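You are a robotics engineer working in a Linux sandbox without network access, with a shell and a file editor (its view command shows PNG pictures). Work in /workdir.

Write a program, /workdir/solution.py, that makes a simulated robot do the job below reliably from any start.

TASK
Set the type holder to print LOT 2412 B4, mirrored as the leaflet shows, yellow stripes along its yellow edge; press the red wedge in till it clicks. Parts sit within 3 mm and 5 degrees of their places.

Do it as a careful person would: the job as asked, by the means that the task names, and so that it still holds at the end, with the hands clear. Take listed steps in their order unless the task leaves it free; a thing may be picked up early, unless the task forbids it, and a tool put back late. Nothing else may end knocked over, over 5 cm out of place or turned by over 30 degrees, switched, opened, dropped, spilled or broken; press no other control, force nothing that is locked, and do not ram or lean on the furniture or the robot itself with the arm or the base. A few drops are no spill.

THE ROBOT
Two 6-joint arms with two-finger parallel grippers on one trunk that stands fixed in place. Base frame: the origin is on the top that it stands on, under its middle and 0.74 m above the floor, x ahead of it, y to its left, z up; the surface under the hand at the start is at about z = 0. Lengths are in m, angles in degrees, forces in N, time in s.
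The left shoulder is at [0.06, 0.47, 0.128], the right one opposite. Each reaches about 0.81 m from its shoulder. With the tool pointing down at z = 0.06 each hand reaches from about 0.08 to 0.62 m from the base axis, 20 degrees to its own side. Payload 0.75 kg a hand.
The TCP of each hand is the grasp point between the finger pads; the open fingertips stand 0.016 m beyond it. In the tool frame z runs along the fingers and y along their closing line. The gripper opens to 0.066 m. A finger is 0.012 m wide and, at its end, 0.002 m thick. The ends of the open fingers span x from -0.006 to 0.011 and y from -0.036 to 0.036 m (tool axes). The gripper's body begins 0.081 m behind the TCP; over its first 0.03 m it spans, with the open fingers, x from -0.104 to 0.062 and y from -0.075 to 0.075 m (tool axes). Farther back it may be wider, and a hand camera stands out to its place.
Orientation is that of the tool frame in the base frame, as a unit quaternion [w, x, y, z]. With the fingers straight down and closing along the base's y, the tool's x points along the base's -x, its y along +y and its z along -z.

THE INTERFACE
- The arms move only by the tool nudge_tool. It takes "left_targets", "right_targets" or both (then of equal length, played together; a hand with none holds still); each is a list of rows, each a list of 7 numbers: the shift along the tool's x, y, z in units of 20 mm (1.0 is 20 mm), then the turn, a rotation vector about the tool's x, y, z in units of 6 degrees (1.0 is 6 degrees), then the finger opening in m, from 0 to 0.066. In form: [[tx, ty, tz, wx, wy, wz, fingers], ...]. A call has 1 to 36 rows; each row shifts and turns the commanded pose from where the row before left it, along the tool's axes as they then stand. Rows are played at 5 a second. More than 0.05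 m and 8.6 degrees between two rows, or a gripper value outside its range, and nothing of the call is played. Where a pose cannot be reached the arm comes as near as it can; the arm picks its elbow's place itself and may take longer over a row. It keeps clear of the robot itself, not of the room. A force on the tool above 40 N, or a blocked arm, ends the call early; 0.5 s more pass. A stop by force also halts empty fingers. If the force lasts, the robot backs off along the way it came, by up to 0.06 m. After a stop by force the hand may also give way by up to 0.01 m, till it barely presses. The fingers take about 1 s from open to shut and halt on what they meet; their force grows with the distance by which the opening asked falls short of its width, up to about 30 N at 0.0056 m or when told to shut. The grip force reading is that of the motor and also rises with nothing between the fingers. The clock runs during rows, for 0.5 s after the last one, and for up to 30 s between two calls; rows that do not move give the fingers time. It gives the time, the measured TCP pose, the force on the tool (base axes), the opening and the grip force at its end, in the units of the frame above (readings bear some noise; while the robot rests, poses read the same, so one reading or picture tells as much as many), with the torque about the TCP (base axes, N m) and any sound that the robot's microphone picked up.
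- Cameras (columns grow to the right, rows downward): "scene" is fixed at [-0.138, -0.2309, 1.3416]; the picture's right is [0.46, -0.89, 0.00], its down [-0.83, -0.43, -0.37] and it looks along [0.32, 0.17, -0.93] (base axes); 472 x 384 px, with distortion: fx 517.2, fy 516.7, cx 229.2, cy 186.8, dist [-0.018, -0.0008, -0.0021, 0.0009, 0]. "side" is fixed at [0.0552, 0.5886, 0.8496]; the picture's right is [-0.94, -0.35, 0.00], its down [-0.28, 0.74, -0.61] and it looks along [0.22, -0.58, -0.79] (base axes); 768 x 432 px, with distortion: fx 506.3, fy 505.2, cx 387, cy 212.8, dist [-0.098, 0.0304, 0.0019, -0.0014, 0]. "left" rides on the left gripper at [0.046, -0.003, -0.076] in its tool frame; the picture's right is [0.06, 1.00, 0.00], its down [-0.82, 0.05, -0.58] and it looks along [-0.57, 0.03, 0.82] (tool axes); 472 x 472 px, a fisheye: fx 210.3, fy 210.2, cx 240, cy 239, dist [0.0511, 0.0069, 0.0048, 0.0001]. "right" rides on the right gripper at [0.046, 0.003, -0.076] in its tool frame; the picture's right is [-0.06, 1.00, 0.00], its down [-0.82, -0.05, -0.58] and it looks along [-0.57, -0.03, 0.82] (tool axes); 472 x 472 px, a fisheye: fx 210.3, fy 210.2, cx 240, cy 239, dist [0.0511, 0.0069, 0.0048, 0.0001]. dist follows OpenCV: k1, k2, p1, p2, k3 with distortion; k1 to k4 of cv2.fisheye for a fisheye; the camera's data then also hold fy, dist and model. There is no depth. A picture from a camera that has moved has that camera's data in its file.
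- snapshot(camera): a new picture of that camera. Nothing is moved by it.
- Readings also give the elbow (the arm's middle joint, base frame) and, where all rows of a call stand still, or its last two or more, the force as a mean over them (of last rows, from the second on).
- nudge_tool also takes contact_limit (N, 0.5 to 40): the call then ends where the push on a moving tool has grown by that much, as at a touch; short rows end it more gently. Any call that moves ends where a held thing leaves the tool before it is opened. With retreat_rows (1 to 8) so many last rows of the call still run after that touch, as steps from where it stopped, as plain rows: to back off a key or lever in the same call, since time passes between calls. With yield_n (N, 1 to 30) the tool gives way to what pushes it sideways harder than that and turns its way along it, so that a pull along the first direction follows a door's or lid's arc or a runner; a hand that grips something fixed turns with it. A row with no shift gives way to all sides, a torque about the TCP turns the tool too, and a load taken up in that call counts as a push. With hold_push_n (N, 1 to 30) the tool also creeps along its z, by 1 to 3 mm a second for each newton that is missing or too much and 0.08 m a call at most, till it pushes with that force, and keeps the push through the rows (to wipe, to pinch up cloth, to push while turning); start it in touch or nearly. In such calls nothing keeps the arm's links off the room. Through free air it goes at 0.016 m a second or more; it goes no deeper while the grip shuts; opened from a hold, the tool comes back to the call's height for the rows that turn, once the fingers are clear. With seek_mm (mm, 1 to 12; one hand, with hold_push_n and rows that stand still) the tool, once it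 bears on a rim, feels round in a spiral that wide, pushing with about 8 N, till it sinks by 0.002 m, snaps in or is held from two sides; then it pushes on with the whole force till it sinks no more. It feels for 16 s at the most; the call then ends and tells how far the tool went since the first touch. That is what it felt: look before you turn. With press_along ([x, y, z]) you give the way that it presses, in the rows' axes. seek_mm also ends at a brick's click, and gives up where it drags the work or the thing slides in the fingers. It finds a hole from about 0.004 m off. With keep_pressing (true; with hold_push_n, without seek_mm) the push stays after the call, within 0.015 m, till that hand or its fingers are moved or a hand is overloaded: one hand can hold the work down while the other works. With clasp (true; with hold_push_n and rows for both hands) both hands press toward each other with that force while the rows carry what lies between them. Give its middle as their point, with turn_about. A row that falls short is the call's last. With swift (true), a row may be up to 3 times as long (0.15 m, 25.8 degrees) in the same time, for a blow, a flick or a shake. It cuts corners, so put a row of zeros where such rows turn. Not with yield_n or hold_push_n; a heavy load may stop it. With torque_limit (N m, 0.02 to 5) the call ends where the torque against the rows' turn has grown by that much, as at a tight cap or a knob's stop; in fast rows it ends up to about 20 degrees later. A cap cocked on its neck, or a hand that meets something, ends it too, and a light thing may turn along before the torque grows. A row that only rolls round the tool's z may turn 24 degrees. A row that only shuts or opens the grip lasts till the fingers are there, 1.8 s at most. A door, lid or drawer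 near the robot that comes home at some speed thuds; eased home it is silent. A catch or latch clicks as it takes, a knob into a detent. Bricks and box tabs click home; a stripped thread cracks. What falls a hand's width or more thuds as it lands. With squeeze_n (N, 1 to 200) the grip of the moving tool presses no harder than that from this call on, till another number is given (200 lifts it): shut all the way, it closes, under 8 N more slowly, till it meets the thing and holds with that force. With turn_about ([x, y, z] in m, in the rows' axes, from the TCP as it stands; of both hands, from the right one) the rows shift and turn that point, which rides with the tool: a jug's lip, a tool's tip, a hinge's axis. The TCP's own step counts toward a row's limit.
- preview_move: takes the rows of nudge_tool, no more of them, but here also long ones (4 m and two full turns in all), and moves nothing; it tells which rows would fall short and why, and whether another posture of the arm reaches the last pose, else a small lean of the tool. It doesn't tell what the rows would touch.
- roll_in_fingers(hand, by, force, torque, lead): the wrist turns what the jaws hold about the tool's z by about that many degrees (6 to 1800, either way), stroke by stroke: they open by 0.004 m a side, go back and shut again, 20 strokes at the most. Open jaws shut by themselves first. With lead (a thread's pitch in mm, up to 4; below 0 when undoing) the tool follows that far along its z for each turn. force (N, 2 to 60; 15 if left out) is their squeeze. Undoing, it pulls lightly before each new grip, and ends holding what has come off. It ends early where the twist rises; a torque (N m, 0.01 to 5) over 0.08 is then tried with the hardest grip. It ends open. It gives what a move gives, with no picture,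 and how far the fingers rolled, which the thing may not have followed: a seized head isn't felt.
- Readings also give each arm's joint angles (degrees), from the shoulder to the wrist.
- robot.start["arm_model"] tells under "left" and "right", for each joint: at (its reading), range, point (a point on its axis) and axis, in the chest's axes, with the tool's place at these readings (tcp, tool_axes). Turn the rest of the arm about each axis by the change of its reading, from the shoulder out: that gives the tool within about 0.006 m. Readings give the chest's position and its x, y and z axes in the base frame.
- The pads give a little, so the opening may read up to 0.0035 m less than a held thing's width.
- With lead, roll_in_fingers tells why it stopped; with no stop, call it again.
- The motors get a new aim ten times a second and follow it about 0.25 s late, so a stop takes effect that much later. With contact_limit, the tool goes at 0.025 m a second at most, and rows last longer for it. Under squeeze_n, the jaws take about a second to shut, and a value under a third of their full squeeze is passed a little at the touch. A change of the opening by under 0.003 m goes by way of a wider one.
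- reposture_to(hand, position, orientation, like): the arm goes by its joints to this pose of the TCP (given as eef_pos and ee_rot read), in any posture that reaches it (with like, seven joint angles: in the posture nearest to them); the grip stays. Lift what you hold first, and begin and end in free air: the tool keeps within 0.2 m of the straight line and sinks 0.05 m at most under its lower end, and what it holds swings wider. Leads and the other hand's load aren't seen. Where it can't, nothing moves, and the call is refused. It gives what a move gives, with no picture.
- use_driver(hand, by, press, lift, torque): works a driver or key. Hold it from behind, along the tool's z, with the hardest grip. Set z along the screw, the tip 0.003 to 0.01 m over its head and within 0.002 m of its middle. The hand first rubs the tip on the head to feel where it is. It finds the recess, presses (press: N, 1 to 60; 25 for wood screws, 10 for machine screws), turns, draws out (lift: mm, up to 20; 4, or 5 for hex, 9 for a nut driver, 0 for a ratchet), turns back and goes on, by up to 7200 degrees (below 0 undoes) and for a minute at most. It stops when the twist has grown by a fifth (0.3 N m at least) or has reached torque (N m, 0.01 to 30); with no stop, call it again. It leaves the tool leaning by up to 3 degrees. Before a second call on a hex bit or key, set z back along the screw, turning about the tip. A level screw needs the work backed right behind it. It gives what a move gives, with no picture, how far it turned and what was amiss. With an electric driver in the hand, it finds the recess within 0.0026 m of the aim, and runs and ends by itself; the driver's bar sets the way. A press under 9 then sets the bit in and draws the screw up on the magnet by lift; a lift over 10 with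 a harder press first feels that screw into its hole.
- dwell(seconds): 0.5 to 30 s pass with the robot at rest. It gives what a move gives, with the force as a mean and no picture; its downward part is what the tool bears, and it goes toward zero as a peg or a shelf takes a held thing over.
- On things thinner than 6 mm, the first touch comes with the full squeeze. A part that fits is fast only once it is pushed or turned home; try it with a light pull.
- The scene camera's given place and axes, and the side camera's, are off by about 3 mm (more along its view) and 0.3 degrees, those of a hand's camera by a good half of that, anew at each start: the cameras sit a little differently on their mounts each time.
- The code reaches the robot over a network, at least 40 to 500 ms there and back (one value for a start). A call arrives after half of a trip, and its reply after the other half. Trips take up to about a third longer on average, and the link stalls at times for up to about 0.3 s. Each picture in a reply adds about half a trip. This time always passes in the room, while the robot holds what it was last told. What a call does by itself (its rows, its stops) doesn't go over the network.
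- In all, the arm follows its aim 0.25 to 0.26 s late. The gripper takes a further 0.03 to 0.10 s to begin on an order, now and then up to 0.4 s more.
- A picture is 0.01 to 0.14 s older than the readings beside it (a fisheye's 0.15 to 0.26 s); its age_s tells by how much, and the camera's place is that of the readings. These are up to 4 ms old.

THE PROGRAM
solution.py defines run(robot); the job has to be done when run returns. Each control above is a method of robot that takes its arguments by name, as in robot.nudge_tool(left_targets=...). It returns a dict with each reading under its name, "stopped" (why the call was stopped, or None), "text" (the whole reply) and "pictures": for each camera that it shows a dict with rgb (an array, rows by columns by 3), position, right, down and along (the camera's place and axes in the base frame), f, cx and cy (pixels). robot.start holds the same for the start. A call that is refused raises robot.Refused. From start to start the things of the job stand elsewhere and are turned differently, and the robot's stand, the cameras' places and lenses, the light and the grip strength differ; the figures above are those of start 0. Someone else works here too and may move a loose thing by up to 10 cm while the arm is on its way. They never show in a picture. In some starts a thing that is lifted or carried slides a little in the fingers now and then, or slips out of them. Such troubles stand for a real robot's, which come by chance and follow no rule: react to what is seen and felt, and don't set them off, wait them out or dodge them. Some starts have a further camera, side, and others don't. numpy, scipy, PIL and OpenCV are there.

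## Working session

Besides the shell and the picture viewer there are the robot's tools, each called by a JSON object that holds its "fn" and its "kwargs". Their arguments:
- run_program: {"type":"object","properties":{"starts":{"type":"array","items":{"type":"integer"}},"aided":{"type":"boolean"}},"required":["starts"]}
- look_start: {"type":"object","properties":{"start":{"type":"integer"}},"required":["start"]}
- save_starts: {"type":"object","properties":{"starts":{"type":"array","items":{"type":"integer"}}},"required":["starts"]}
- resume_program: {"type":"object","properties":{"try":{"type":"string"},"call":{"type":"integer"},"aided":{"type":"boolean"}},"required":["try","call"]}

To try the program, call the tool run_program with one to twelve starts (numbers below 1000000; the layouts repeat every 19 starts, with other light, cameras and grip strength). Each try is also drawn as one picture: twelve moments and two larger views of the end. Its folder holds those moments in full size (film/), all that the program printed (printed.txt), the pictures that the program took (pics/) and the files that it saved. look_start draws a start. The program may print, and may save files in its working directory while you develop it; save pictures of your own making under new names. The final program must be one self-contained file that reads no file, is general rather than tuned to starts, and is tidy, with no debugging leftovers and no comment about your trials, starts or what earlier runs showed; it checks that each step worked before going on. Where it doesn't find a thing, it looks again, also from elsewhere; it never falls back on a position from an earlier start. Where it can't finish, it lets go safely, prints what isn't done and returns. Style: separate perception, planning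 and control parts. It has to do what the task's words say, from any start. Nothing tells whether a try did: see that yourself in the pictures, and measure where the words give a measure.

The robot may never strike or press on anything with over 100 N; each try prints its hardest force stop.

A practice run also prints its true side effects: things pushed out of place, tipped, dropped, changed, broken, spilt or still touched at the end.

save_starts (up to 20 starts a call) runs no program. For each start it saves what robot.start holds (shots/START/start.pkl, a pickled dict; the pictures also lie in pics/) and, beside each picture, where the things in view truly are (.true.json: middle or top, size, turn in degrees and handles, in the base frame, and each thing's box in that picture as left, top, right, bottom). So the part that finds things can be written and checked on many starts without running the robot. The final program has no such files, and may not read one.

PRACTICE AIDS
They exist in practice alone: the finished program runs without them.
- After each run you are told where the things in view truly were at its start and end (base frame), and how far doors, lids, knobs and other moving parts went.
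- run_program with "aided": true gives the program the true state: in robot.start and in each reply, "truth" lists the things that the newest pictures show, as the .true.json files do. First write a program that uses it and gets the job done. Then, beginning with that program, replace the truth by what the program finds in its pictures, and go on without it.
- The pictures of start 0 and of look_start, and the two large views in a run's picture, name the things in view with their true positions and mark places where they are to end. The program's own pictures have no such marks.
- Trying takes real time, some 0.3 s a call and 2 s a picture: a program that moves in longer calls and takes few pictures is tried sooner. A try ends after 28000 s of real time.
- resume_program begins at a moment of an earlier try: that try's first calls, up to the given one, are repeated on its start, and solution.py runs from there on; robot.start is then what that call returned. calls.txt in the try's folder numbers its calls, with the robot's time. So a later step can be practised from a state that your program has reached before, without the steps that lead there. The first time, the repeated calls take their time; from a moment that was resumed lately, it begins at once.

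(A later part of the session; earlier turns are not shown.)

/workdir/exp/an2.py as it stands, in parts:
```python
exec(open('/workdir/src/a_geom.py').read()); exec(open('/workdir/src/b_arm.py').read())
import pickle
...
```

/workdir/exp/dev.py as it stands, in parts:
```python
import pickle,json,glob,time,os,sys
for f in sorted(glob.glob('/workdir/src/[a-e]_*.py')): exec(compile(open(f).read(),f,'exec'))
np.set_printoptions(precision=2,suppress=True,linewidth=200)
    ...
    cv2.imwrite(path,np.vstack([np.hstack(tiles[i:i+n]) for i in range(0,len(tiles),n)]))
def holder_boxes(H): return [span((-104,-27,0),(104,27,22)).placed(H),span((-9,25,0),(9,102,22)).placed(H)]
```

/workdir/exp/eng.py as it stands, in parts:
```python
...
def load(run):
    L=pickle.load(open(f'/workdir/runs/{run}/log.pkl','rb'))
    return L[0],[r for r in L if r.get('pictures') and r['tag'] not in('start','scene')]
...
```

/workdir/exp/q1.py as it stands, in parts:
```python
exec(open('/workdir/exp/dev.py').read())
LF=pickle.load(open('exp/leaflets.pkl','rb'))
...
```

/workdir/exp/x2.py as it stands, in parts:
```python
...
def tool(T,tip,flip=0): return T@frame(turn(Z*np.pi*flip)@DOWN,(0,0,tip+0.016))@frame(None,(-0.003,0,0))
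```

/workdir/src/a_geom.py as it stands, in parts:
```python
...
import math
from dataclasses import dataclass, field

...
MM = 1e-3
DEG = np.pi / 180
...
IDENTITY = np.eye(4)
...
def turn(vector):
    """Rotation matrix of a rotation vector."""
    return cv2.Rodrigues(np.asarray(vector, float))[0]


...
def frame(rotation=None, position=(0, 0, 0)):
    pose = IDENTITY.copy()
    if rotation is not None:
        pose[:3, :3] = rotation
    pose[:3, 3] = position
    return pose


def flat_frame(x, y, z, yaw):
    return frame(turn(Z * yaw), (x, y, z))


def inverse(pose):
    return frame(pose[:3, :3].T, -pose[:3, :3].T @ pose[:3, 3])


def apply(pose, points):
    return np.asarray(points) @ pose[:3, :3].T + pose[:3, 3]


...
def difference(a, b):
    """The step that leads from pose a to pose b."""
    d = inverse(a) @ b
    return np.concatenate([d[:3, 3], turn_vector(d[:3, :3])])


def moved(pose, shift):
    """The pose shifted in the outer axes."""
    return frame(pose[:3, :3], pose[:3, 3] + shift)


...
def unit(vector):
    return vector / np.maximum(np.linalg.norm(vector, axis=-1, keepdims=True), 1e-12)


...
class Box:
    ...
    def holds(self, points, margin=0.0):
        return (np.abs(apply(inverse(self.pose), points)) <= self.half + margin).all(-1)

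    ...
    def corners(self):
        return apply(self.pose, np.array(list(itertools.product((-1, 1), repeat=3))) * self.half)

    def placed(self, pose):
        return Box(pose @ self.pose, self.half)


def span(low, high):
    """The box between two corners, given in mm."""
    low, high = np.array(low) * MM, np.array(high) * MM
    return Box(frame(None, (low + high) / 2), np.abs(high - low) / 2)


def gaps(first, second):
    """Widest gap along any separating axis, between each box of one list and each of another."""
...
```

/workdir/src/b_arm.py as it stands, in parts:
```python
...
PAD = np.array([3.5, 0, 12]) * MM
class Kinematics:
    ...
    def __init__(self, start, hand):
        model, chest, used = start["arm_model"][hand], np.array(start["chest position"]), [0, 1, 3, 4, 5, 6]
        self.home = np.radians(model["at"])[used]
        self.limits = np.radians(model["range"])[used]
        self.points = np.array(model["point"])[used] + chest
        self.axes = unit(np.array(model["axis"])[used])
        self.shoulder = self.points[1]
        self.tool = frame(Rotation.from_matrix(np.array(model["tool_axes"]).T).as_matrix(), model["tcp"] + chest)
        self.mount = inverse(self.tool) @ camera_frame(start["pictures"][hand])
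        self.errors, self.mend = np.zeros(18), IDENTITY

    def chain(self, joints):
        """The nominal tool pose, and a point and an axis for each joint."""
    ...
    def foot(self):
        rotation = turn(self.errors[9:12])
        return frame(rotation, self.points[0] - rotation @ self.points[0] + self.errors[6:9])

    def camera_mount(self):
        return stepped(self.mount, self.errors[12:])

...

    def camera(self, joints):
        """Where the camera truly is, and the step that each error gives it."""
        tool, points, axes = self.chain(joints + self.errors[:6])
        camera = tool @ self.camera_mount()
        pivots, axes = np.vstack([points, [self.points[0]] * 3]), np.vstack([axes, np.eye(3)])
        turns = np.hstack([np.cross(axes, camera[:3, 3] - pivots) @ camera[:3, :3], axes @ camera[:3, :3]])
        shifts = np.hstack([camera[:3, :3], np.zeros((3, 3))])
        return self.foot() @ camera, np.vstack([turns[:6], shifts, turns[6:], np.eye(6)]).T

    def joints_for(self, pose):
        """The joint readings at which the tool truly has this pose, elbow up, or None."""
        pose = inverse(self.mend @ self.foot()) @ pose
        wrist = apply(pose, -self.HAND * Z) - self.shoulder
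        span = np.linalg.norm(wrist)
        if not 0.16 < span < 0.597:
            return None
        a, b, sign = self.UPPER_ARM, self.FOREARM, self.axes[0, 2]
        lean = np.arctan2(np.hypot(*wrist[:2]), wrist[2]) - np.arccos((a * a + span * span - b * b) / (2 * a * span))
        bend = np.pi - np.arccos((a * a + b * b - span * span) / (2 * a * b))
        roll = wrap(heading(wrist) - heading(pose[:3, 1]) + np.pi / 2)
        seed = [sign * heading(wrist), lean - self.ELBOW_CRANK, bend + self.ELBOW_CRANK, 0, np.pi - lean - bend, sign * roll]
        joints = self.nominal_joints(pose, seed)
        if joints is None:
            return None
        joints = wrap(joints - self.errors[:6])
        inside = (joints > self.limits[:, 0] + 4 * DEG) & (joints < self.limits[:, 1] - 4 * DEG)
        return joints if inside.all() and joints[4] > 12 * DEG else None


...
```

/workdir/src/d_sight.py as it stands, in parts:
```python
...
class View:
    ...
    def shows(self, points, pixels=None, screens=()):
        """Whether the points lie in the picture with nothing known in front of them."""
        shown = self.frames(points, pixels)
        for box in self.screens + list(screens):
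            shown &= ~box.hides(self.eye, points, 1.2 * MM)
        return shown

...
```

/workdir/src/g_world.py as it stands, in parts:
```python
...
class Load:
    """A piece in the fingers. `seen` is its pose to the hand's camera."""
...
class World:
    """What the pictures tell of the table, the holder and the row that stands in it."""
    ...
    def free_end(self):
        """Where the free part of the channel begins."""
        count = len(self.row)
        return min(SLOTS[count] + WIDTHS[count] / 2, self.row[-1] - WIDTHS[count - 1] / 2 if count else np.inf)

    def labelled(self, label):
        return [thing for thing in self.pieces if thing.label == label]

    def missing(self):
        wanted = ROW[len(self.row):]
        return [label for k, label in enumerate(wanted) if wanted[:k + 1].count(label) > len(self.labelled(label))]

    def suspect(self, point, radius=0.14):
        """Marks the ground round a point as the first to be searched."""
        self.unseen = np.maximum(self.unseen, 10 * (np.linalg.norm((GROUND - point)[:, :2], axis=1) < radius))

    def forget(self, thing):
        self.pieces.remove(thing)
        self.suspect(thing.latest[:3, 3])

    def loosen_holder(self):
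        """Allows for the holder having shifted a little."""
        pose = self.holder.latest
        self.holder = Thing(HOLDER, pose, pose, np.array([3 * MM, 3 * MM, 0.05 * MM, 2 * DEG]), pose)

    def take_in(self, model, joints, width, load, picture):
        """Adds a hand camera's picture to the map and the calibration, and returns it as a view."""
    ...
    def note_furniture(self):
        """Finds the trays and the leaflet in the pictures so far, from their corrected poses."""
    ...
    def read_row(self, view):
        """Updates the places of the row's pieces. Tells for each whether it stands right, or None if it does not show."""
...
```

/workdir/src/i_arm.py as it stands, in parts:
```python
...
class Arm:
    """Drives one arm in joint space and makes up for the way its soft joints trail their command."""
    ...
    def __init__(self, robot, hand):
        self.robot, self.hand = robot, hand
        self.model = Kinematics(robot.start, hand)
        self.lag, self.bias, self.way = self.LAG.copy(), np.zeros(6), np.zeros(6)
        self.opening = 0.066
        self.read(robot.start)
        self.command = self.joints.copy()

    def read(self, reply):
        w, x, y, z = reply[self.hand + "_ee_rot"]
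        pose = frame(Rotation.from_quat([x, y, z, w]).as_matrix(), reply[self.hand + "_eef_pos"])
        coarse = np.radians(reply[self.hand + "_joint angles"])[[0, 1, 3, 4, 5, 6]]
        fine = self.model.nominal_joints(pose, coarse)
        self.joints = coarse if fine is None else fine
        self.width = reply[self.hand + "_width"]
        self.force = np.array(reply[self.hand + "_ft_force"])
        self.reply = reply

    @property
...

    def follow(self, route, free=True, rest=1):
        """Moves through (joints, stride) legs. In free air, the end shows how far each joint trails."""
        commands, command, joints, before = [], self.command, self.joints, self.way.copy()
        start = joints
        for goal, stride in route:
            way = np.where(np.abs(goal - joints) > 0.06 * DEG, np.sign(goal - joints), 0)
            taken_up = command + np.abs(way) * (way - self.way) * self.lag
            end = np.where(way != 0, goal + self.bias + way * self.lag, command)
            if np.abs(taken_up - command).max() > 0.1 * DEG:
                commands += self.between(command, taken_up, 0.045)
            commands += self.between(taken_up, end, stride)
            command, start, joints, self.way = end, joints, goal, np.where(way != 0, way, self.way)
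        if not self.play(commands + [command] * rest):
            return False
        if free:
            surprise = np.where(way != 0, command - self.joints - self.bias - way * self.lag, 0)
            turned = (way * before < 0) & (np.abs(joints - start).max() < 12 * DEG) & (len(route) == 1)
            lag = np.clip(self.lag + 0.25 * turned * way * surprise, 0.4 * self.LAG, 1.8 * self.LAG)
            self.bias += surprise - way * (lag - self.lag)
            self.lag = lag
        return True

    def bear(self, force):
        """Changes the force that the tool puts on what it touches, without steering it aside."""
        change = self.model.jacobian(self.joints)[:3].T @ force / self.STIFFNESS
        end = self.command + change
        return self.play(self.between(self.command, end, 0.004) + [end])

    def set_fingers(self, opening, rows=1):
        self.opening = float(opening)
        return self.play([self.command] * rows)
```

```bash
cd /workdir
cat > src/h_plan.py <<'E'


# ---------------------------------------------------------------- planning

DOWN = np.diag([-1.0, 1.0, -1.0])
TRAVEL = 0.085
SIDE_GAP = 4 * MM
TABLE_TOP = span((-300, -900, -100), (900, 900, 0))
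HAND_BODY = [span((-108, -79, -115), (66, 79, -77)), span((-139, -39, -165), (-60, 39, -107)),
             span((-58, -58, -240), (58, 58, -111)), span((22, -24, -100), (74, 24, -66))]
FINGER = [((-1.5, 0, 12), (9, 4, 15.5)), ((-3.5, 0, 7), (10, 6.5, 12)), ((-7, 0, -2), (11, 10.5, 7)),
          ((-13, 0, -18), (13, 18, -2)), ((-30, 0, -81), (22, 45, -18))]


def hand_boxes(opening):
    aside = Y * opening / 2 / MM
    return HAND_BODY + [span((low + aside) * (1, side, 1), (high + aside) * (1, side, 1)) for low, high in FINGER for side in (-1, 1)]


def raised(pose):
    return moved(pose, Z * max(TRAVEL - pose[2, 3], 0))


@dataclass
class Grip:
    """The tool's pose in a piece's frame, the finger opening before it shuts, and how awkward it is."""
    tool: np.ndarray
    width: float
    opening: float
    cost: float


def grip_on(form, yaw, pitch, aside=0.0, spare=14 * MM):
    """A grip from above, closing along the form's y at yaw 0. A positive pitch leans the hand to the camera's back."""
    tips = {"type": 11, "space": 10, "wedge": 14}[form.kind] * MM if form.rest == "upright" else max(3.5 * MM, form.size[2] / 2 - 4 * MM)
    pad = np.array([aside, 0, tips + 3.5 * MM * np.cos(pitch) + 5 * MM * abs(np.sin(pitch))])
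    rotation = turn(Z * yaw) @ turn(Y * pitch) @ DOWN
    width = abs(rotation[:, 1] @ form.size) + 0.4 * MM
    return Grip(frame(rotation, pad - rotation @ PAD), width, width + spare, abs(pitch) / (12 * DEG) + (spare < 12 * MM))


@dataclass
class Transfer:
    """One pick and place. `goal` is the piece's pose on the table, or with `slotted` its turn in the holder."""
    model: Kinematics
    thing: Thing
    grip: Grip
    goal: np.ndarray
    slotted: bool
    cost: float


def cheapest(options, cost=lambda option: option.cost):
    best = min(options, key=cost, default=None)
    return best if best is not None and cost(best) < np.inf else None


class Planner:
    """Chooses grips, places, viewpoints and routes that keep the arm clear of everything known."""

    def __init__(self, world, models):
        self.world, self.models, self.failures = world, models, []

    def obstacles(self, without=None, holder=True):
        rims = [Box(tray.pose @ frame(None, sign * axis * (tray.half - 3 * MM)), np.where(axis, 4 * MM, tray.half))
                for tray in self.world.trays for axis in (X, Y) for sign in (-1, 1)]
        pieces = [thing.box for thing in self.world.pieces if thing is not without]
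        fixtures = [Box(box.pose, box.half + 4 * MM) for box in self.world.fixtures()]
        return [TABLE_TOP] + fixtures + rims + pieces + (self.world.holder_boxes() if holder else [])

    @staticmethod
    def clearance(model, joints, boxes, obstacles):
        """The least gap between the obstacles and the forearm or the boxes that ride on the tool."""
        pose = model.pose(joints)
        elbow, wrist = model.elbow(joints), apply(pose, -model.HAND * Z)
        along = unit(wrist - elbow)
        level = unit(np.cross(Z, along))
        forearm = Box(frame(np.array([along, level, np.cross(along, level)]).T, (elbow + wrist) / 2), np.array([0.15, 0.04, 0.04]))
        return gaps([box.placed(pose) for box in boxes] + [forearm], obstacles).min()

    def stance(self, model, pose, opening, obstacles):
        """The cost of going straight down to a tool pose; infinite where that cannot be done."""
        high = model.joints_for(raised(pose))
        low = None if high is None else model.joints_for(pose)
        if low is None or np.abs(high - low).max() > 35 * DEG:
            return np.inf
        gap = self.clearance(model, low, hand_boxes(opening), obstacles)
        if gap < 1 * MM:
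            return np.inf
        stretch = np.linalg.norm(apply(raised(pose), -model.HAND * Z) - model.shoulder)
        failed = sum(failed is model and np.abs(low - joints).max() < 8 * DEG for failed, joints in self.failures)
        return max(0, 6 - gap / MM) / 2 + max(0, stretch - 0.575) / 0.012 + 2 * (abs(low[5]) > 163 * DEG) + 4 * failed

    def slot_pose(self, turned, gap=0.0, height=FLOOR):
        """Pose of the next piece in the holder, a gap away from the row."""
        x = self.world.free_end() - WIDTHS[len(self.world.row)] / 2 - gap
        return self.world.holder.latest @ frame(None, (x, 0, height)) @ turned

    def slot_grips(self, form):
        """The ways of holding a piece in which an arm can set it into the next slot: (cost, model, grip, turn)."""
        obstacles, options = self.obstacles(holder=False), []
        for model, yaw, pitch in itertools.product(self.models, (0, np.pi), np.radians([0, -12, 12, -24, 24])):
            grip = grip_on(form, yaw, pitch, -2 * MM * (form.kind == "space"))
            cost = max(self.stance(model, self.slot_pose(IDENTITY, gap) @ grip.tool, grip.opening, obstacles) for gap in (0, SIDE_GAP))
            for turned in (IDENTITY, flat_frame(0, 0, 0, np.pi))[:2 - form.directed] if cost < np.inf else ():
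                held = replace(grip, tool=turned @ grip.tool)
                options.append((cost + grip.cost + 0.7 * (yaw == 0), model, held, turned))
        return sorted(options, key=lambda option: option[0])

    def direct(self, thing, pose, slot_grips):
        """The best way to take an upright piece from a pose straight to its slot, or None."""
        obstacles, best = self.obstacles(thing), None
        for cost, model, grip, turned in slot_grips:
            for narrowing in (0, 6 * MM) if best is None or cost < best.cost else ():
                total = cost + narrowing / (4 * MM) + self.stance(model, pose @ grip.tool, grip.opening - narrowing, obstacles)
                if total < (np.inf if best is None else best.cost):
                    best = Transfer(model, thing, replace(grip, opening=grip.opening - narrowing), turned, True, total)
        return best

    def picks(self, thing, pose, yaws, pitches):
        """The grips in which an arm can pick a piece up, best first: (cost, model, grip)."""
        obstacles, options = self.obstacles(thing), []
        for model, yaw, pitch, spare in itertools.product(self.models, yaws, pitches, (14 * MM, 8 * MM)):
            grip = grip_on(thing.form, yaw, pitch, 0, spare)
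            options.append((grip.cost + self.stance(model, pose @ grip.tool, grip.opening, obstacles), model, grip))
        return sorted((option for option in options if option[0] < np.inf), key=lambda option: option[0])

    def free_spots(self, thing, near):
        """Places on the bare table with room round them, the nearest to a point first."""
        spots = np.array([(x, y, 0) for x in np.arange(0.1, 0.46, 0.02) for y in np.arange(-0.4, 0.41, 0.02)])
        discs = [Box(frame(None, spot + 0.015 * Z), np.array([0.02, 0.02, 0.005])) for spot in spots]
        room = gaps(discs, self.obstacles(thing)[1:] + [Box(tray.pose, tray.half + 0.02 * Z) for tray in self.world.trays]).min(1)
        cost = np.linalg.norm((spots - near)[:, :2], axis=1) + 4 * np.maximum(0.035 - room, 0)
        cost += 0.15 * np.array([self.world.unseen[np.linalg.norm((GROUND - spot)[:, :2], axis=1) < 0.03].max() > 0 for spot in spots])
        chosen = []
        for index in np.argsort(cost):
            if room[index] > 0.012 and all(np.linalg.norm(spots[index] - spot) > 0.035 for spot in chosen):
                chosen.append(spots[index])
        return chosen[:40]

    def set_down(self, thing, picks, near, sequel, tilt=IDENTITY):
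        """The best way to put a piece on the table, tilted so, where the cost `sequel(pose)` of what follows is finite."""
        obstacles, best = self.obstacles(thing), None
        tilt = moved(tilt, -apply(tilt, thing.form.middle) * (1, 1, 0))
        tilt = moved(tilt, -Z * thing.form.box(tilt).corners()[:, 2].min())
        for rank, spot in enumerate(self.free_spots(thing, near) if picks else ()):
            if best is not None and (rank > 5 or best.cost < picks[0][0] + 0.3 * rank + 1):
                break
            for yaw in np.arange(12) * 30 * DEG:
                pose = flat_frame(*spot, yaw)
                ways = [Transfer(model, thing, grip, pose @ tilt, False, cost + self.stance(model, pose @ tilt @ grip.tool, grip.opening, obstacles))
                        for cost, model, grip in picks[:3]]
                way = cheapest(ways)
                if way is not None and (best is None or way.cost + 0.3 * rank < best.cost):
                    way.cost += 0.3 * rank + sequel(pose)
                    best = cheapest(filter(None, [best, way]))
        return best

    def rolls(self, thing, pose):
        """The picks from which a lying piece can be tipped onto its next face, with the hand leaning to its top."""
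        return [option for yaw in (0, np.pi) for option in self.picks(thing, pose, [yaw], np.radians([45, 34]) * np.cos(yaw))]

    def next_transfer(self, thing):
        """The next pick and place that brings a piece nearer to its slot, or None."""
        form, pose = thing.form, thing.latest
        slot_grips = self.slot_grips(FORMS[form.kind][0])
        if not slot_grips:
            return None
        middle = np.array([0.27, 0.08 * np.sign(slot_grips[0][1].shoulder[1]), 0])

        def slot_cost(spot):
            transfer = self.direct(thing, spot, slot_grips[:6])
            return np.inf if transfer is None else transfer.cost

        def roll_cost(spot):
            return min((cost for cost, _, _ in self.rolls(thing, spot)), default=np.inf)

        if form.rest == "upright":
            options, sequel = [self.direct(thing, pose, slot_grips)], slot_cost
        else:
            options, sequel = [], roll_cost
            for cost, model, grip in sorted(self.rolls(thing, pose), key=lambda option: option[0]):
                for angle in (79, 68) if not any(options) else ():
                    near = (pose[:3, 3] + model.shoulder * (1, 1, 0) + 0.35 * unit(middle - model.shoulder * (1, 1, 0))) / 2
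                    options.append(self.set_down(thing, [(cost + (79 - angle) / 5, model, grip)], near, lambda spot: 0, frame(turn(-Y * angle * DEG))))
        best = cheapest(filter(None, options))
        if best is None or best.cost > (4.5 if form.rest == "upright" else 9):
            picks = self.picks(thing, pose, np.arange(4) * np.pi / 2, np.radians([0, -15, 15, -30, 30]))
            relay = self.set_down(thing, picks, middle, sequel)
            if relay is not None and (best is None or relay.cost + 2.5 < best.cost):
                return relay
        return best

    def viewpoint(self, models, point, aim, appeal=lambda camera: 0, boxes=hand_boxes(0.066)):
        """The model and joints that put a point at `aim` in the tool frame, from a side not yet looked from; or None."""
        obstacles, options = self.obstacles(), []
        for model, yaw, lean in itertools.product(models, np.arange(12) * 30 * DEG, np.radians([0, 14, 28])):
            rotation = turn(unit(np.cross(point - model.shoulder, Z)) * lean) @ turn(Z * yaw) @ DOWN
            pose = frame(rotation, point - rotation @ aim)
            joints = model.joints_for(pose) if pose[2, 3] > TRAVEL - 0.01 else None
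            if joints is not None:
                camera = pose @ model.mount
                steps = np.array([difference(view.pose, camera) for view in self.world.views] + [np.ones(6)])
                familiar = np.exp(-((steps / np.repeat([0.08, 50 * DEG], 3)) ** 2).sum(1)).sum()
                failed = sum(failed is model and np.abs(joints - other).max() < 8 * DEG for failed, other in self.failures)
                options.append((2 * familiar + lean + 0.25 * abs(joints[5]) + 4 * failed - appeal(camera), model, joints))
        for _, model, joints in sorted(options, key=lambda option: option[0]):
            if self.clearance(model, joints, boxes, obstacles) > 0.02:
                return model, joints
        return None

    def search_view(self, model, wanted):
        """Joints from which most of the wanted ground (weights) shows, and the point aimed at. The joints may be None."""
        weights = np.exp(-((GROUND[:, None] - GROUND[wanted > 0]) ** 2).sum(-1) / 0.12 ** 2) @ wanted[wanted > 0]
        point = GROUND[np.argmax(weights * (wanted > 0))]

        def coverage(camera):
            x, y, z = apply(model.mount @ inverse(camera), GROUND).T - model.mount[:3, 3:]
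            return 3 * wanted[(np.abs(x) < 0.4 * z) & (np.abs(y) < 0.75 * z)].sum() / weights.max()

        choice = self.viewpoint([model], point, np.array([0.046, 0, 0.15]), coverage)
        return choice and choice[1], point

    def parking(self, model):
        return model.joints_for(frame(DOWN, model.shoulder * (1, 1, 0) + (0.27, 0, 0.17)))

    def route(self, model, start, goal, boxes):
        """Joint angles to pass through on the way to a goal, or None."""
        obstacles, tucked = self.obstacles(), model.joints_for(frame(DOWN, model.shoulder * (1, 1, 0) + (0.29, 0, 0.12)))
        first, last = (np.r_[joints[0], tucked[1:5], joints[5]] for joints in (start, goal))
        middle = (start + goal + first + last) / 4
        needed = min([0.012] + [self.clearance(model, joints, boxes, obstacles) - 2 * MM for joints in (start, goal)])
        for stops in [], [middle], [(goal + last) / 2], [(start + first) / 2], [last], [first], [first, last]:
            legs = list(zip([start] + stops, stops + [goal]))
            samples = [a + (b - a) * share for a, b in legs for share in np.linspace(0, 1, int(np.abs(b - a).max() / (4 * DEG)) + 2)[1:]]
            if all(self.clearance(model, joints, boxes, obstacles) >= needed for joints in samples):
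                return stops + [goal]
        return None
E
cat > src/j_job.py <<'E'


# ---------------------------------------------------------------- control: the job

class Setback(Exception):
    """A step did not work. The job goes on from what can be seen."""


class Unfinished(Exception):
    """The job cannot go on."""


class Job:
    SETBACKS = 30

    def __init__(self, robot):
        self.robot = robot
        arms = [Arm(robot, hand) for hand in ("left", "right")]
        self.arms = {arm.model: arm for arm in arms}
        self.world = World(robot.start, list(self.arms))
        self.planner = Planner(self.world, list(self.arms))
        self.active, self.load, self.locked = None, None, False
        for arm in arms:
            self.world.take_in(arm.model, arm.joints, arm.width, None, robot.start["pictures"][arm.hand])

    # moving and looking

    def look(self):
        arm = self.active
        picture = self.robot.snapshot(camera=arm.hand)["pictures"][arm.hand]
        return self.world.take_in(arm.model, arm.joints, arm.width, self.load, picture)

    @property
    def seat(self):
        """Pose of the held piece in the tool frame."""
        return self.active.model.camera_mount() @ self.load.seen

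    def tool_boxes(self):
        return hand_boxes(self.active.width) + ([self.load.thing.form.box(self.seat)] if self.load else [])

    def follow(self, route, free=True):
        arm = self.active
        played = arm.follow(route, free)
        if self.load and arm.width < 5 * MM:
            self.load = None
            self.world.suspect(arm.pose[:3, 3])
            raise Setback("the piece has left the fingers")
        if not played or free and np.linalg.norm(difference(arm.model.pose(route[-1][0]), arm.pose)[:3]) > 0.025:
            self.planner.failures.append((arm.model, route[-1][0]))
            raise Setback(f"the {arm.hand} arm did not get there ({arm.reply['stopped']})")

    def glide(self, pose, stride=5 * MM, free=True):
        """A short move of the tool."""
        joints = self.active.model.joints_for(pose)
        if joints is None or np.abs(joints - self.active.joints).max() > 40 * DEG:
            self.planner.failures.append((self.active.model, self.active.joints))
            raise Setback("a pose is out of reach")
        self.follow([(joints, stride)], free)

    def rise(self):
        """Takes the tool straight up to where it can travel, drawing it in a little if that is out of reach."""
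        arm = self.active
        pose = raised(arm.pose)
        if pose[2, 3] > arm.pose[2, 3] + 8 * MM:
            inward = unit((arm.model.shoulder - pose[:3, 3]) * (1, 1, 0))
            poses = [moved(pose, inward * shift) for shift in (0, 0.005, 0.015, 0.04)]
            self.glide(next((pose for pose in poses if arm.model.joints_for(pose) is not None), pose), 12 * MM)

    def travel(self, model, joints):
        """Takes an arm through free air to these joint angles, after parking the other one."""
        for other in self.arms if self.active is None or self.active.model is not model else ():
            if other is not model and np.abs(self.arms[other].joints - self.planner.parking(other)).max() > 15 * DEG:
                self.active = self.arms[other]
                self.travel(other, self.planner.parking(other))
        self.active = arm = self.arms[model]
        self.rise()
        route = None if joints is None else self.planner.route(model, arm.joints, joints, self.tool_boxes())
        if route is None:
            self.planner.failures += [(model, joints)] * (joints is not None)
            raise Setback("no free way there")
        arm.settle()
        self.follow([(stop, 0.03 if self.load else 0.04) for stop in route])

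    def approach(self, model, pose, height):
        """Brings the tool to a height over a pose, from above."""
        self.travel(model, model.joints_for(raised(pose)))
        self.glide(moved(pose, Z * height), 8 * MM)

    def view(self, point, aim, appeal=lambda camera: 0, models=None):
        """Looks at a point from a new side."""
        if self.load:
            choice = self.planner.viewpoint([self.active.model], point, aim, appeal, self.tool_boxes())
        else:
            choice = self.planner.viewpoint(models or list(self.arms), point, aim, appeal)
        if choice is None:
            return None
        self.travel(*choice)
        return self.look()

    # finding things

    def search(self, model):
        """Looks at the most promising ground on this arm's side that is still to be searched."""
        joints, point = self.planner.search_view(model, self.world.unseen * (GROUND[:, 1] * model.shoulder[1] > -0.02))
        if joints is not None:
            self.travel(model, joints)
            self.look()
        self.world.unseen[np.linalg.norm(GROUND - point, axis=1) < 0.03] = 0

    def survey(self):
        """Calibrates each arm on the holder and searches its side of the table."""
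        world = self.world
        for model in self.arms:
            for aim in (0.03, 0, 0.15), (0.06, 0.05, 0.12):
                if world.holder is not None:
                    self.view(world.holder.latest[:3, 3], np.array(aim), models=[model])
            while (world.unseen * (GROUND[:, 1] * model.shoulder[1] > 0) > 0).sum() > 25 and world.missing():
                self.search(model)
        world.note_furniture()

    def search_on(self):
        world = self.world
        if not world.unseen.any():
            world.unseen[:] = 1
        side = GROUND[np.argmax(world.unseen), 1] + 1e-6
        self.search(next(model for model in self.arms if model.shoulder[1] * side > 0))

    def find_holder(self):
        for attempt in range(14):
            holder = self.world.holder
            if holder is not None and holder.misses == 0:
                return
            if holder is not None and attempt < 3:
                self.view(holder.latest[:3, 3], np.array([0.046, 0, 0.19]))
            elif not self.load:
                self.search_on()
        raise (Setback if self.load else Unfinished)("the holder is not to be found")

    def inspect(self, thing):
        """Looks closely at a piece; at a lying one from the sides to which its face may be turned."""
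        thing.inspections += 1
        point = thing.box.pose[:3, 3]
        if thing.form.rest in ("side", "end"):
            side = thing.latest[:3, 0] * (-1) ** thing.inspections
            self.view(point, np.array([-0.05, 0, 0.075]), lambda camera: 6 * unit(camera[:3, 3] - point) @ side)
        else:
            self.view(point, np.array([0.02, 0, 0.08]))

    def find_piece(self, label):
        """The pieces that bear this label, or else a type that must be turned over to be read."""
        world = self.world
        for _ in range(60):
            found = world.labelled(label)
            if found:
                return found
            unread = [thing for thing in world.pieces if thing.label is None and label in GLYPHS]
            unsure = [thing for thing in world.pieces if thing.reading is not None and label in GLYPHS and thing.clarity < 6
                      and thing.reading[GLYPHS.index(label)] > 0.8 * thing.reading.max()]
            doubtful = [thing for thing in unread if thing.inspections < 4] + [thing for thing in unsure if not thing.inspections]
            if doubtful and (world.unseen.max() <= 1 or doubtful[0] in unread):
                self.inspect(doubtful[0])
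            elif unread and world.unseen.max() <= 1:
                return unread[:1]
            else:
                self.search_on()
        raise Unfinished(f"no '{label}' is to be found")

    # handling a piece

    def pick(self, transfer):
        """Grips a piece and lifts it. Returns False if a close look calls for a new plan."""
        world, thing, grip, model = self.world, transfer.thing, transfer.grip, transfer.model
        label, arm = thing.label, self.arms[model]

        def as_planned():
            view = self.look()
            if thing.view is not view and thing in world.pieces and view.shows(thing.box.corners()).mean() > 0.5:
                thing.misses += 1
            return thing in world.pieces and thing.label == label and \
                self.planner.stance(model, thing.latest @ grip.tool, grip.opening, self.planner.obstacles(thing)) < np.inf

        arm.opening = grip.opening
        self.approach(model, thing.latest @ grip.tool, 0.024)
        if not as_planned():
            return False
        if thing.misses:
            world.forget(thing)
            return False
        for heights in (14, 6, 0), (6, 0), (6, 0):
            for height in heights:
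                self.glide(moved(thing.latest @ grip.tool, Z * height * MM))
            if not as_planned():
                return False
            miss = np.abs(difference(thing.latest @ grip.tool, arm.pose))
            if (miss < np.r_[np.array([1.8, 2.5, 1.8]) * MM, np.array([3, 5, 5]) * DEG]).all():
                break
        else:
            self.planner.failures.append((model, arm.joints))
            raise Setback("the fingers do not get round the piece")
        seat = inverse(arm.pose) @ thing.latest
        arm.set_fingers(0)
        world.pieces.remove(thing)
        if abs(arm.width + 1 * MM - grip.width) > 2.5 * MM:
            world.suspect(thing.latest[:3, 3])
            arm.set_fingers(grip.opening)
            raise Setback("the grip does not have the piece's width")
        self.load = Load(thing, inverse(model.camera_mount()) @ frame(grip.tool[:3, :3].T, seat[:3, 3] * (1, 0, 1)))
        self.rise()
        return True

    def release(self):
        arm = self.active
        arm.set_fingers(min(arm.width + 10 * MM, 0.066))
        self.load = None
        self.rise()

    def look_at_load(self):
        view = self.look()
        if not self.load.visible:
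            raise Setback("the piece does not show in the fingers")
        return view

    def put_down(self, goal):
        """Sets the held piece down on the table."""
        model, thing = self.active.model, self.load.thing
        self.travel(model, model.joints_for(raised(goal @ inverse(self.seat))))
        self.look_at_load()
        room = Box(frame(None, thing.form.box(goal).pose[:3, 3]), np.array([0.019, 0.019, 0.002]))
        obstacles = self.planner.obstacles()
        if gaps([room], obstacles[1:]).min() < 0 or self.planner.stance(model, goal @ inverse(self.seat), self.active.width + 8 * MM, obstacles) == np.inf:
            raise Setback("the place for the piece is not free")
        for height in 15, 5, -1.2:
            self.glide(moved(goal @ inverse(self.seat), Z * height * MM), 8 * MM if height > 5 else 4 * MM, height > 0)
        self.release()
        self.world.suspect(goal[:3, 3], 0.04)
        self.look()

    def insert(self, turned):
        """Sets the held piece into the channel against the row."""
        world, arm = self.world, self.active
        wedge = self.load.thing.form.kind == "wedge"

        def goal(gap, height, across=0.0):
            return moved(self.planner.slot_pose(turned, gap, height), world.holder.latest[:3, 1] * across) @ inverse(self.seat)

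        def place():
            return apply(inverse(world.holder.latest), (arm.pose @ self.seat)[:3, 3])

        def look():
            before = world.holder.latest
            view = self.look_at_load()
            if world.holder.view is not view:
                world.holder.misses += 1
            world.read_row(view)
            return world.holder.misses == 0 and np.abs(difference(before, world.holder.latest) / np.repeat([6 * MM, 6 * DEG], 3)).max() < 1

        for attempt in range(5):
            self.find_holder()
            if self.planner.stance(arm.model, goal(SIDE_GAP, FLOOR), arm.width + 8 * MM, self.planner.obstacles(holder=False)) == np.inf:
                break
            self.travel(arm.model, arm.model.joints_for(raised(goal(SIDE_GAP, FLOOR))))
            world.loosen_holder()
            if not look():
                continue
            for height in 20, 11, 4:
                self.glide(goal(SIDE_GAP, RIM + height * MM))
            if wedge:
                self.glide(goal(0, RIM + 4 * MM), 1.5 * MM, False)
                world.loosen_holder()
            if not look():
                continue
            gap = 0.3 * MM if wedge else SIDE_GAP
            self.glide(goal(gap, RIM + 1.5 * MM), 1.5 * MM, not wedge)
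            self.glide(goal(gap, RIM - 4 * MM), 2 * MM, False)
            if place()[2] > RIM - 2.3 * MM:
                world.loosen_holder()
                start = place()[1] if look() else None
                for across in [] if start is None else -np.sign(place()[1]) * np.array([1.2, 2.4, 3.6, 4.8, 0, -1.6, -3.2, -4.8]) * MM:
                    self.glide(goal(gap, RIM - 4 * MM, across), 1 * MM, False)
                    if place()[2] < RIM - 2.3 * MM:
                        break
                else:
                    self.rise()
                    continue
            self.glide(goal(gap, FLOOR + 0.8 * MM, place()[1]), 2.5 * MM, False)
            if wedge:
                self.press_home()
            else:
                self.glide(goal(-0.3 * MM, FLOOR + 0.8 * MM, place()[1]), 1.5 * MM, False)
            world.loosen_holder()
            if look() and place()[2] < FLOOR + 3.5 * MM and abs(place()[1]) < 2 * MM:
                world.row.append(min(place()[0], SLOTS[len(world.row)]))
                self.release()
                return self.check_newest()
            self.rise()
        raise Setback("the piece does not go into the holder")

    def press_home(self):
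        """Presses the held wedge down, harder and harder, till it clicks."""
        arm = self.active
        for force in 8, 12, 16, 20:
            if not arm.clicks:
                arm.bear(0.8 * (arm.force * (0.5, 0.5, 1) - Z * force))
        self.locked = arm.clicks > 0
        for _ in range(2):
            if arm.force[2] > 6:
                arm.bear(0.8 * (arm.force * (0.5, 0.5, 1) - Z * 2))

    def check_newest(self):
        """Makes sure that the piece just set stands in its slot."""
        world, index = self.world, len(self.world.row) - 1
        world.loosen_holder()
        view = self.look()
        for _ in range(2):
            verdict = world.read_row(view)[index] if view is not None and world.holder.view is view else None
            if verdict:
                return
            self.find_holder()
            view = self.view(apply(world.holder.latest, [world.row[index], 0, 0.03]), np.array([0.035, 0, 0.07]))
        raise Unfinished(f"'{ROW[index]}' does not stand right in the holder")

    def advance(self):
        """Brings the next piece of the row one step nearer to its slot."""
        self.find_holder()
        label = ROW[len(self.world.row)]
        things = self.find_piece(label)
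        transfer = cheapest(filter(None, (self.planner.next_transfer(thing) for thing in things)))
        if transfer is None:
            for thing in things:
                self.world.forget(thing)
            raise Setback(f"no way to move '{label}'")
        if self.pick(transfer):
            self.insert(transfer.goal) if transfer.slotted else self.put_down(transfer.goal)

    def free_hand(self):
        """Lifts the hand, and puts down what it still holds."""
        if self.active is None:
            return
        self.rise()
        if self.load:
            arm, thing = self.active, self.load.thing
            grip = Grip(inverse(self.seat), arm.width, arm.width + 10 * MM, 0)
            transfer = self.planner.set_down(thing, [(0, arm.model, grip)], arm.pose[:3, 3], lambda spot: 0)
            if transfer is None:
                raise Unfinished("there is no place to put the held piece")
            self.put_down(transfer.goal)

    def work(self):
        surveyed = False
        for _ in range(self.SETBACKS):
            try:
                self.free_hand()
                if not surveyed:
                    self.survey()
                    surveyed = True
                for _ in range(80):
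                    if len(self.world.row) == len(ROW):
                        return
                    self.advance()
            except Setback as setback:
                print("Trying again:", setback)
        raise Unfinished("too many steps have failed")

    def retire(self):
        """Lets go of whatever is held and takes both hands away."""
        for _ in range(3):
            try:
                self.free_hand()
                for model in sorted(self.arms, key=lambda model: self.arms[model] is not self.active):
                    self.travel(model, self.planner.parking(model))
                return
            except (Setback, Unfinished) as trouble:
                print("While withdrawing:", trouble)


def run(robot):
    job = Job(robot)
    try:
        job.work()
    except (Unfinished, robot.Refused) as reason:
        print("Stopped:", reason)
    job.retire()
    left = [f"'{label}' is not set" for label in ROW[len(job.world.row):]] + ["the wedge has not clicked"] * (not job.locked)
    print("Not done: " + ", ".join(left) if left else "Done: the row is set and the wedge has clicked.")
E
python3 - <<'E'
def sub(f,a,b,n=1):
    s=open(f).read(); assert a in s,(f,a); open(f,'w').write(s.replace(a,b,n))
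sub('/workdir/src/a_geom.py','import dataclass, field','import dataclass, field, replace')
f='/workdir/src/b_arm.py'
sub(f,'0.16 < span','0.12 < span')
sub(f,'''    def camera(self, joints):''','''    def elbow(self, joints):
        return apply(self.foot(), self.chain(joints + self.errors[:6])[1][2])

    def camera(self, joints):''')
f='/workdir/src/i_arm.py'
sub(f,"self.opening = 0.066\n","self.opening, self.clicks = 0.066, 0\n")
sub(f,"        self.reply = reply\n","        self.clicks += \"snap\" in str(reply.get(\"heard\"))\n        self.reply = reply\n")
sub(f,'''    def follow(self''','''    def settle(self):
        """Puts half of the standing offset down to the command having drifted from its reckoning."""
        self.command, self.bias = self.command - self.bias / 2, self.bias / 2

    def follow(self''')
sub('/workdir/exp/dev.py',"/workdir/src/[a-e]_*.py","/workdir/src/[a-j]_*.py")
s=open('/workdir/exp/dev.py').read(); open('/workdir/exp/dev.py','w').write(s[:s.index('def holder_boxes')])
E
grep -n "heard" runs/008_start0/printed.txt | head -3; python3 - <<'E'
import pickle
L=pickle.load(open('/workdir/runs/008_start0/log.pkl','rb'))
for e in L:
    if e.get('heard'): print(repr(e['heard']), e['text'][-300:])
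E
```

```text
36:TEXT ['heard: snap'] ['stopped', 'text', 't', 'heard', 'truth', 'pictures']
'snap' _finger_force: 29.9
right_joint angles: [70.3, 42.1, 0.0, 60.6, 0.3, 75.1, 162.2]
right_elbow: [0.1429, -0.239, 0.311]
right joints allow a turn about the tool's z of: [10.0, -330.0]
chest position: [0.0001, -0.0001, 0.1278]
chest axes: [[1.0, 0.0, 0.0], [0.0, 1.0, 0.0], [0.0, 0.0, 1.0]]
heard: snap
```

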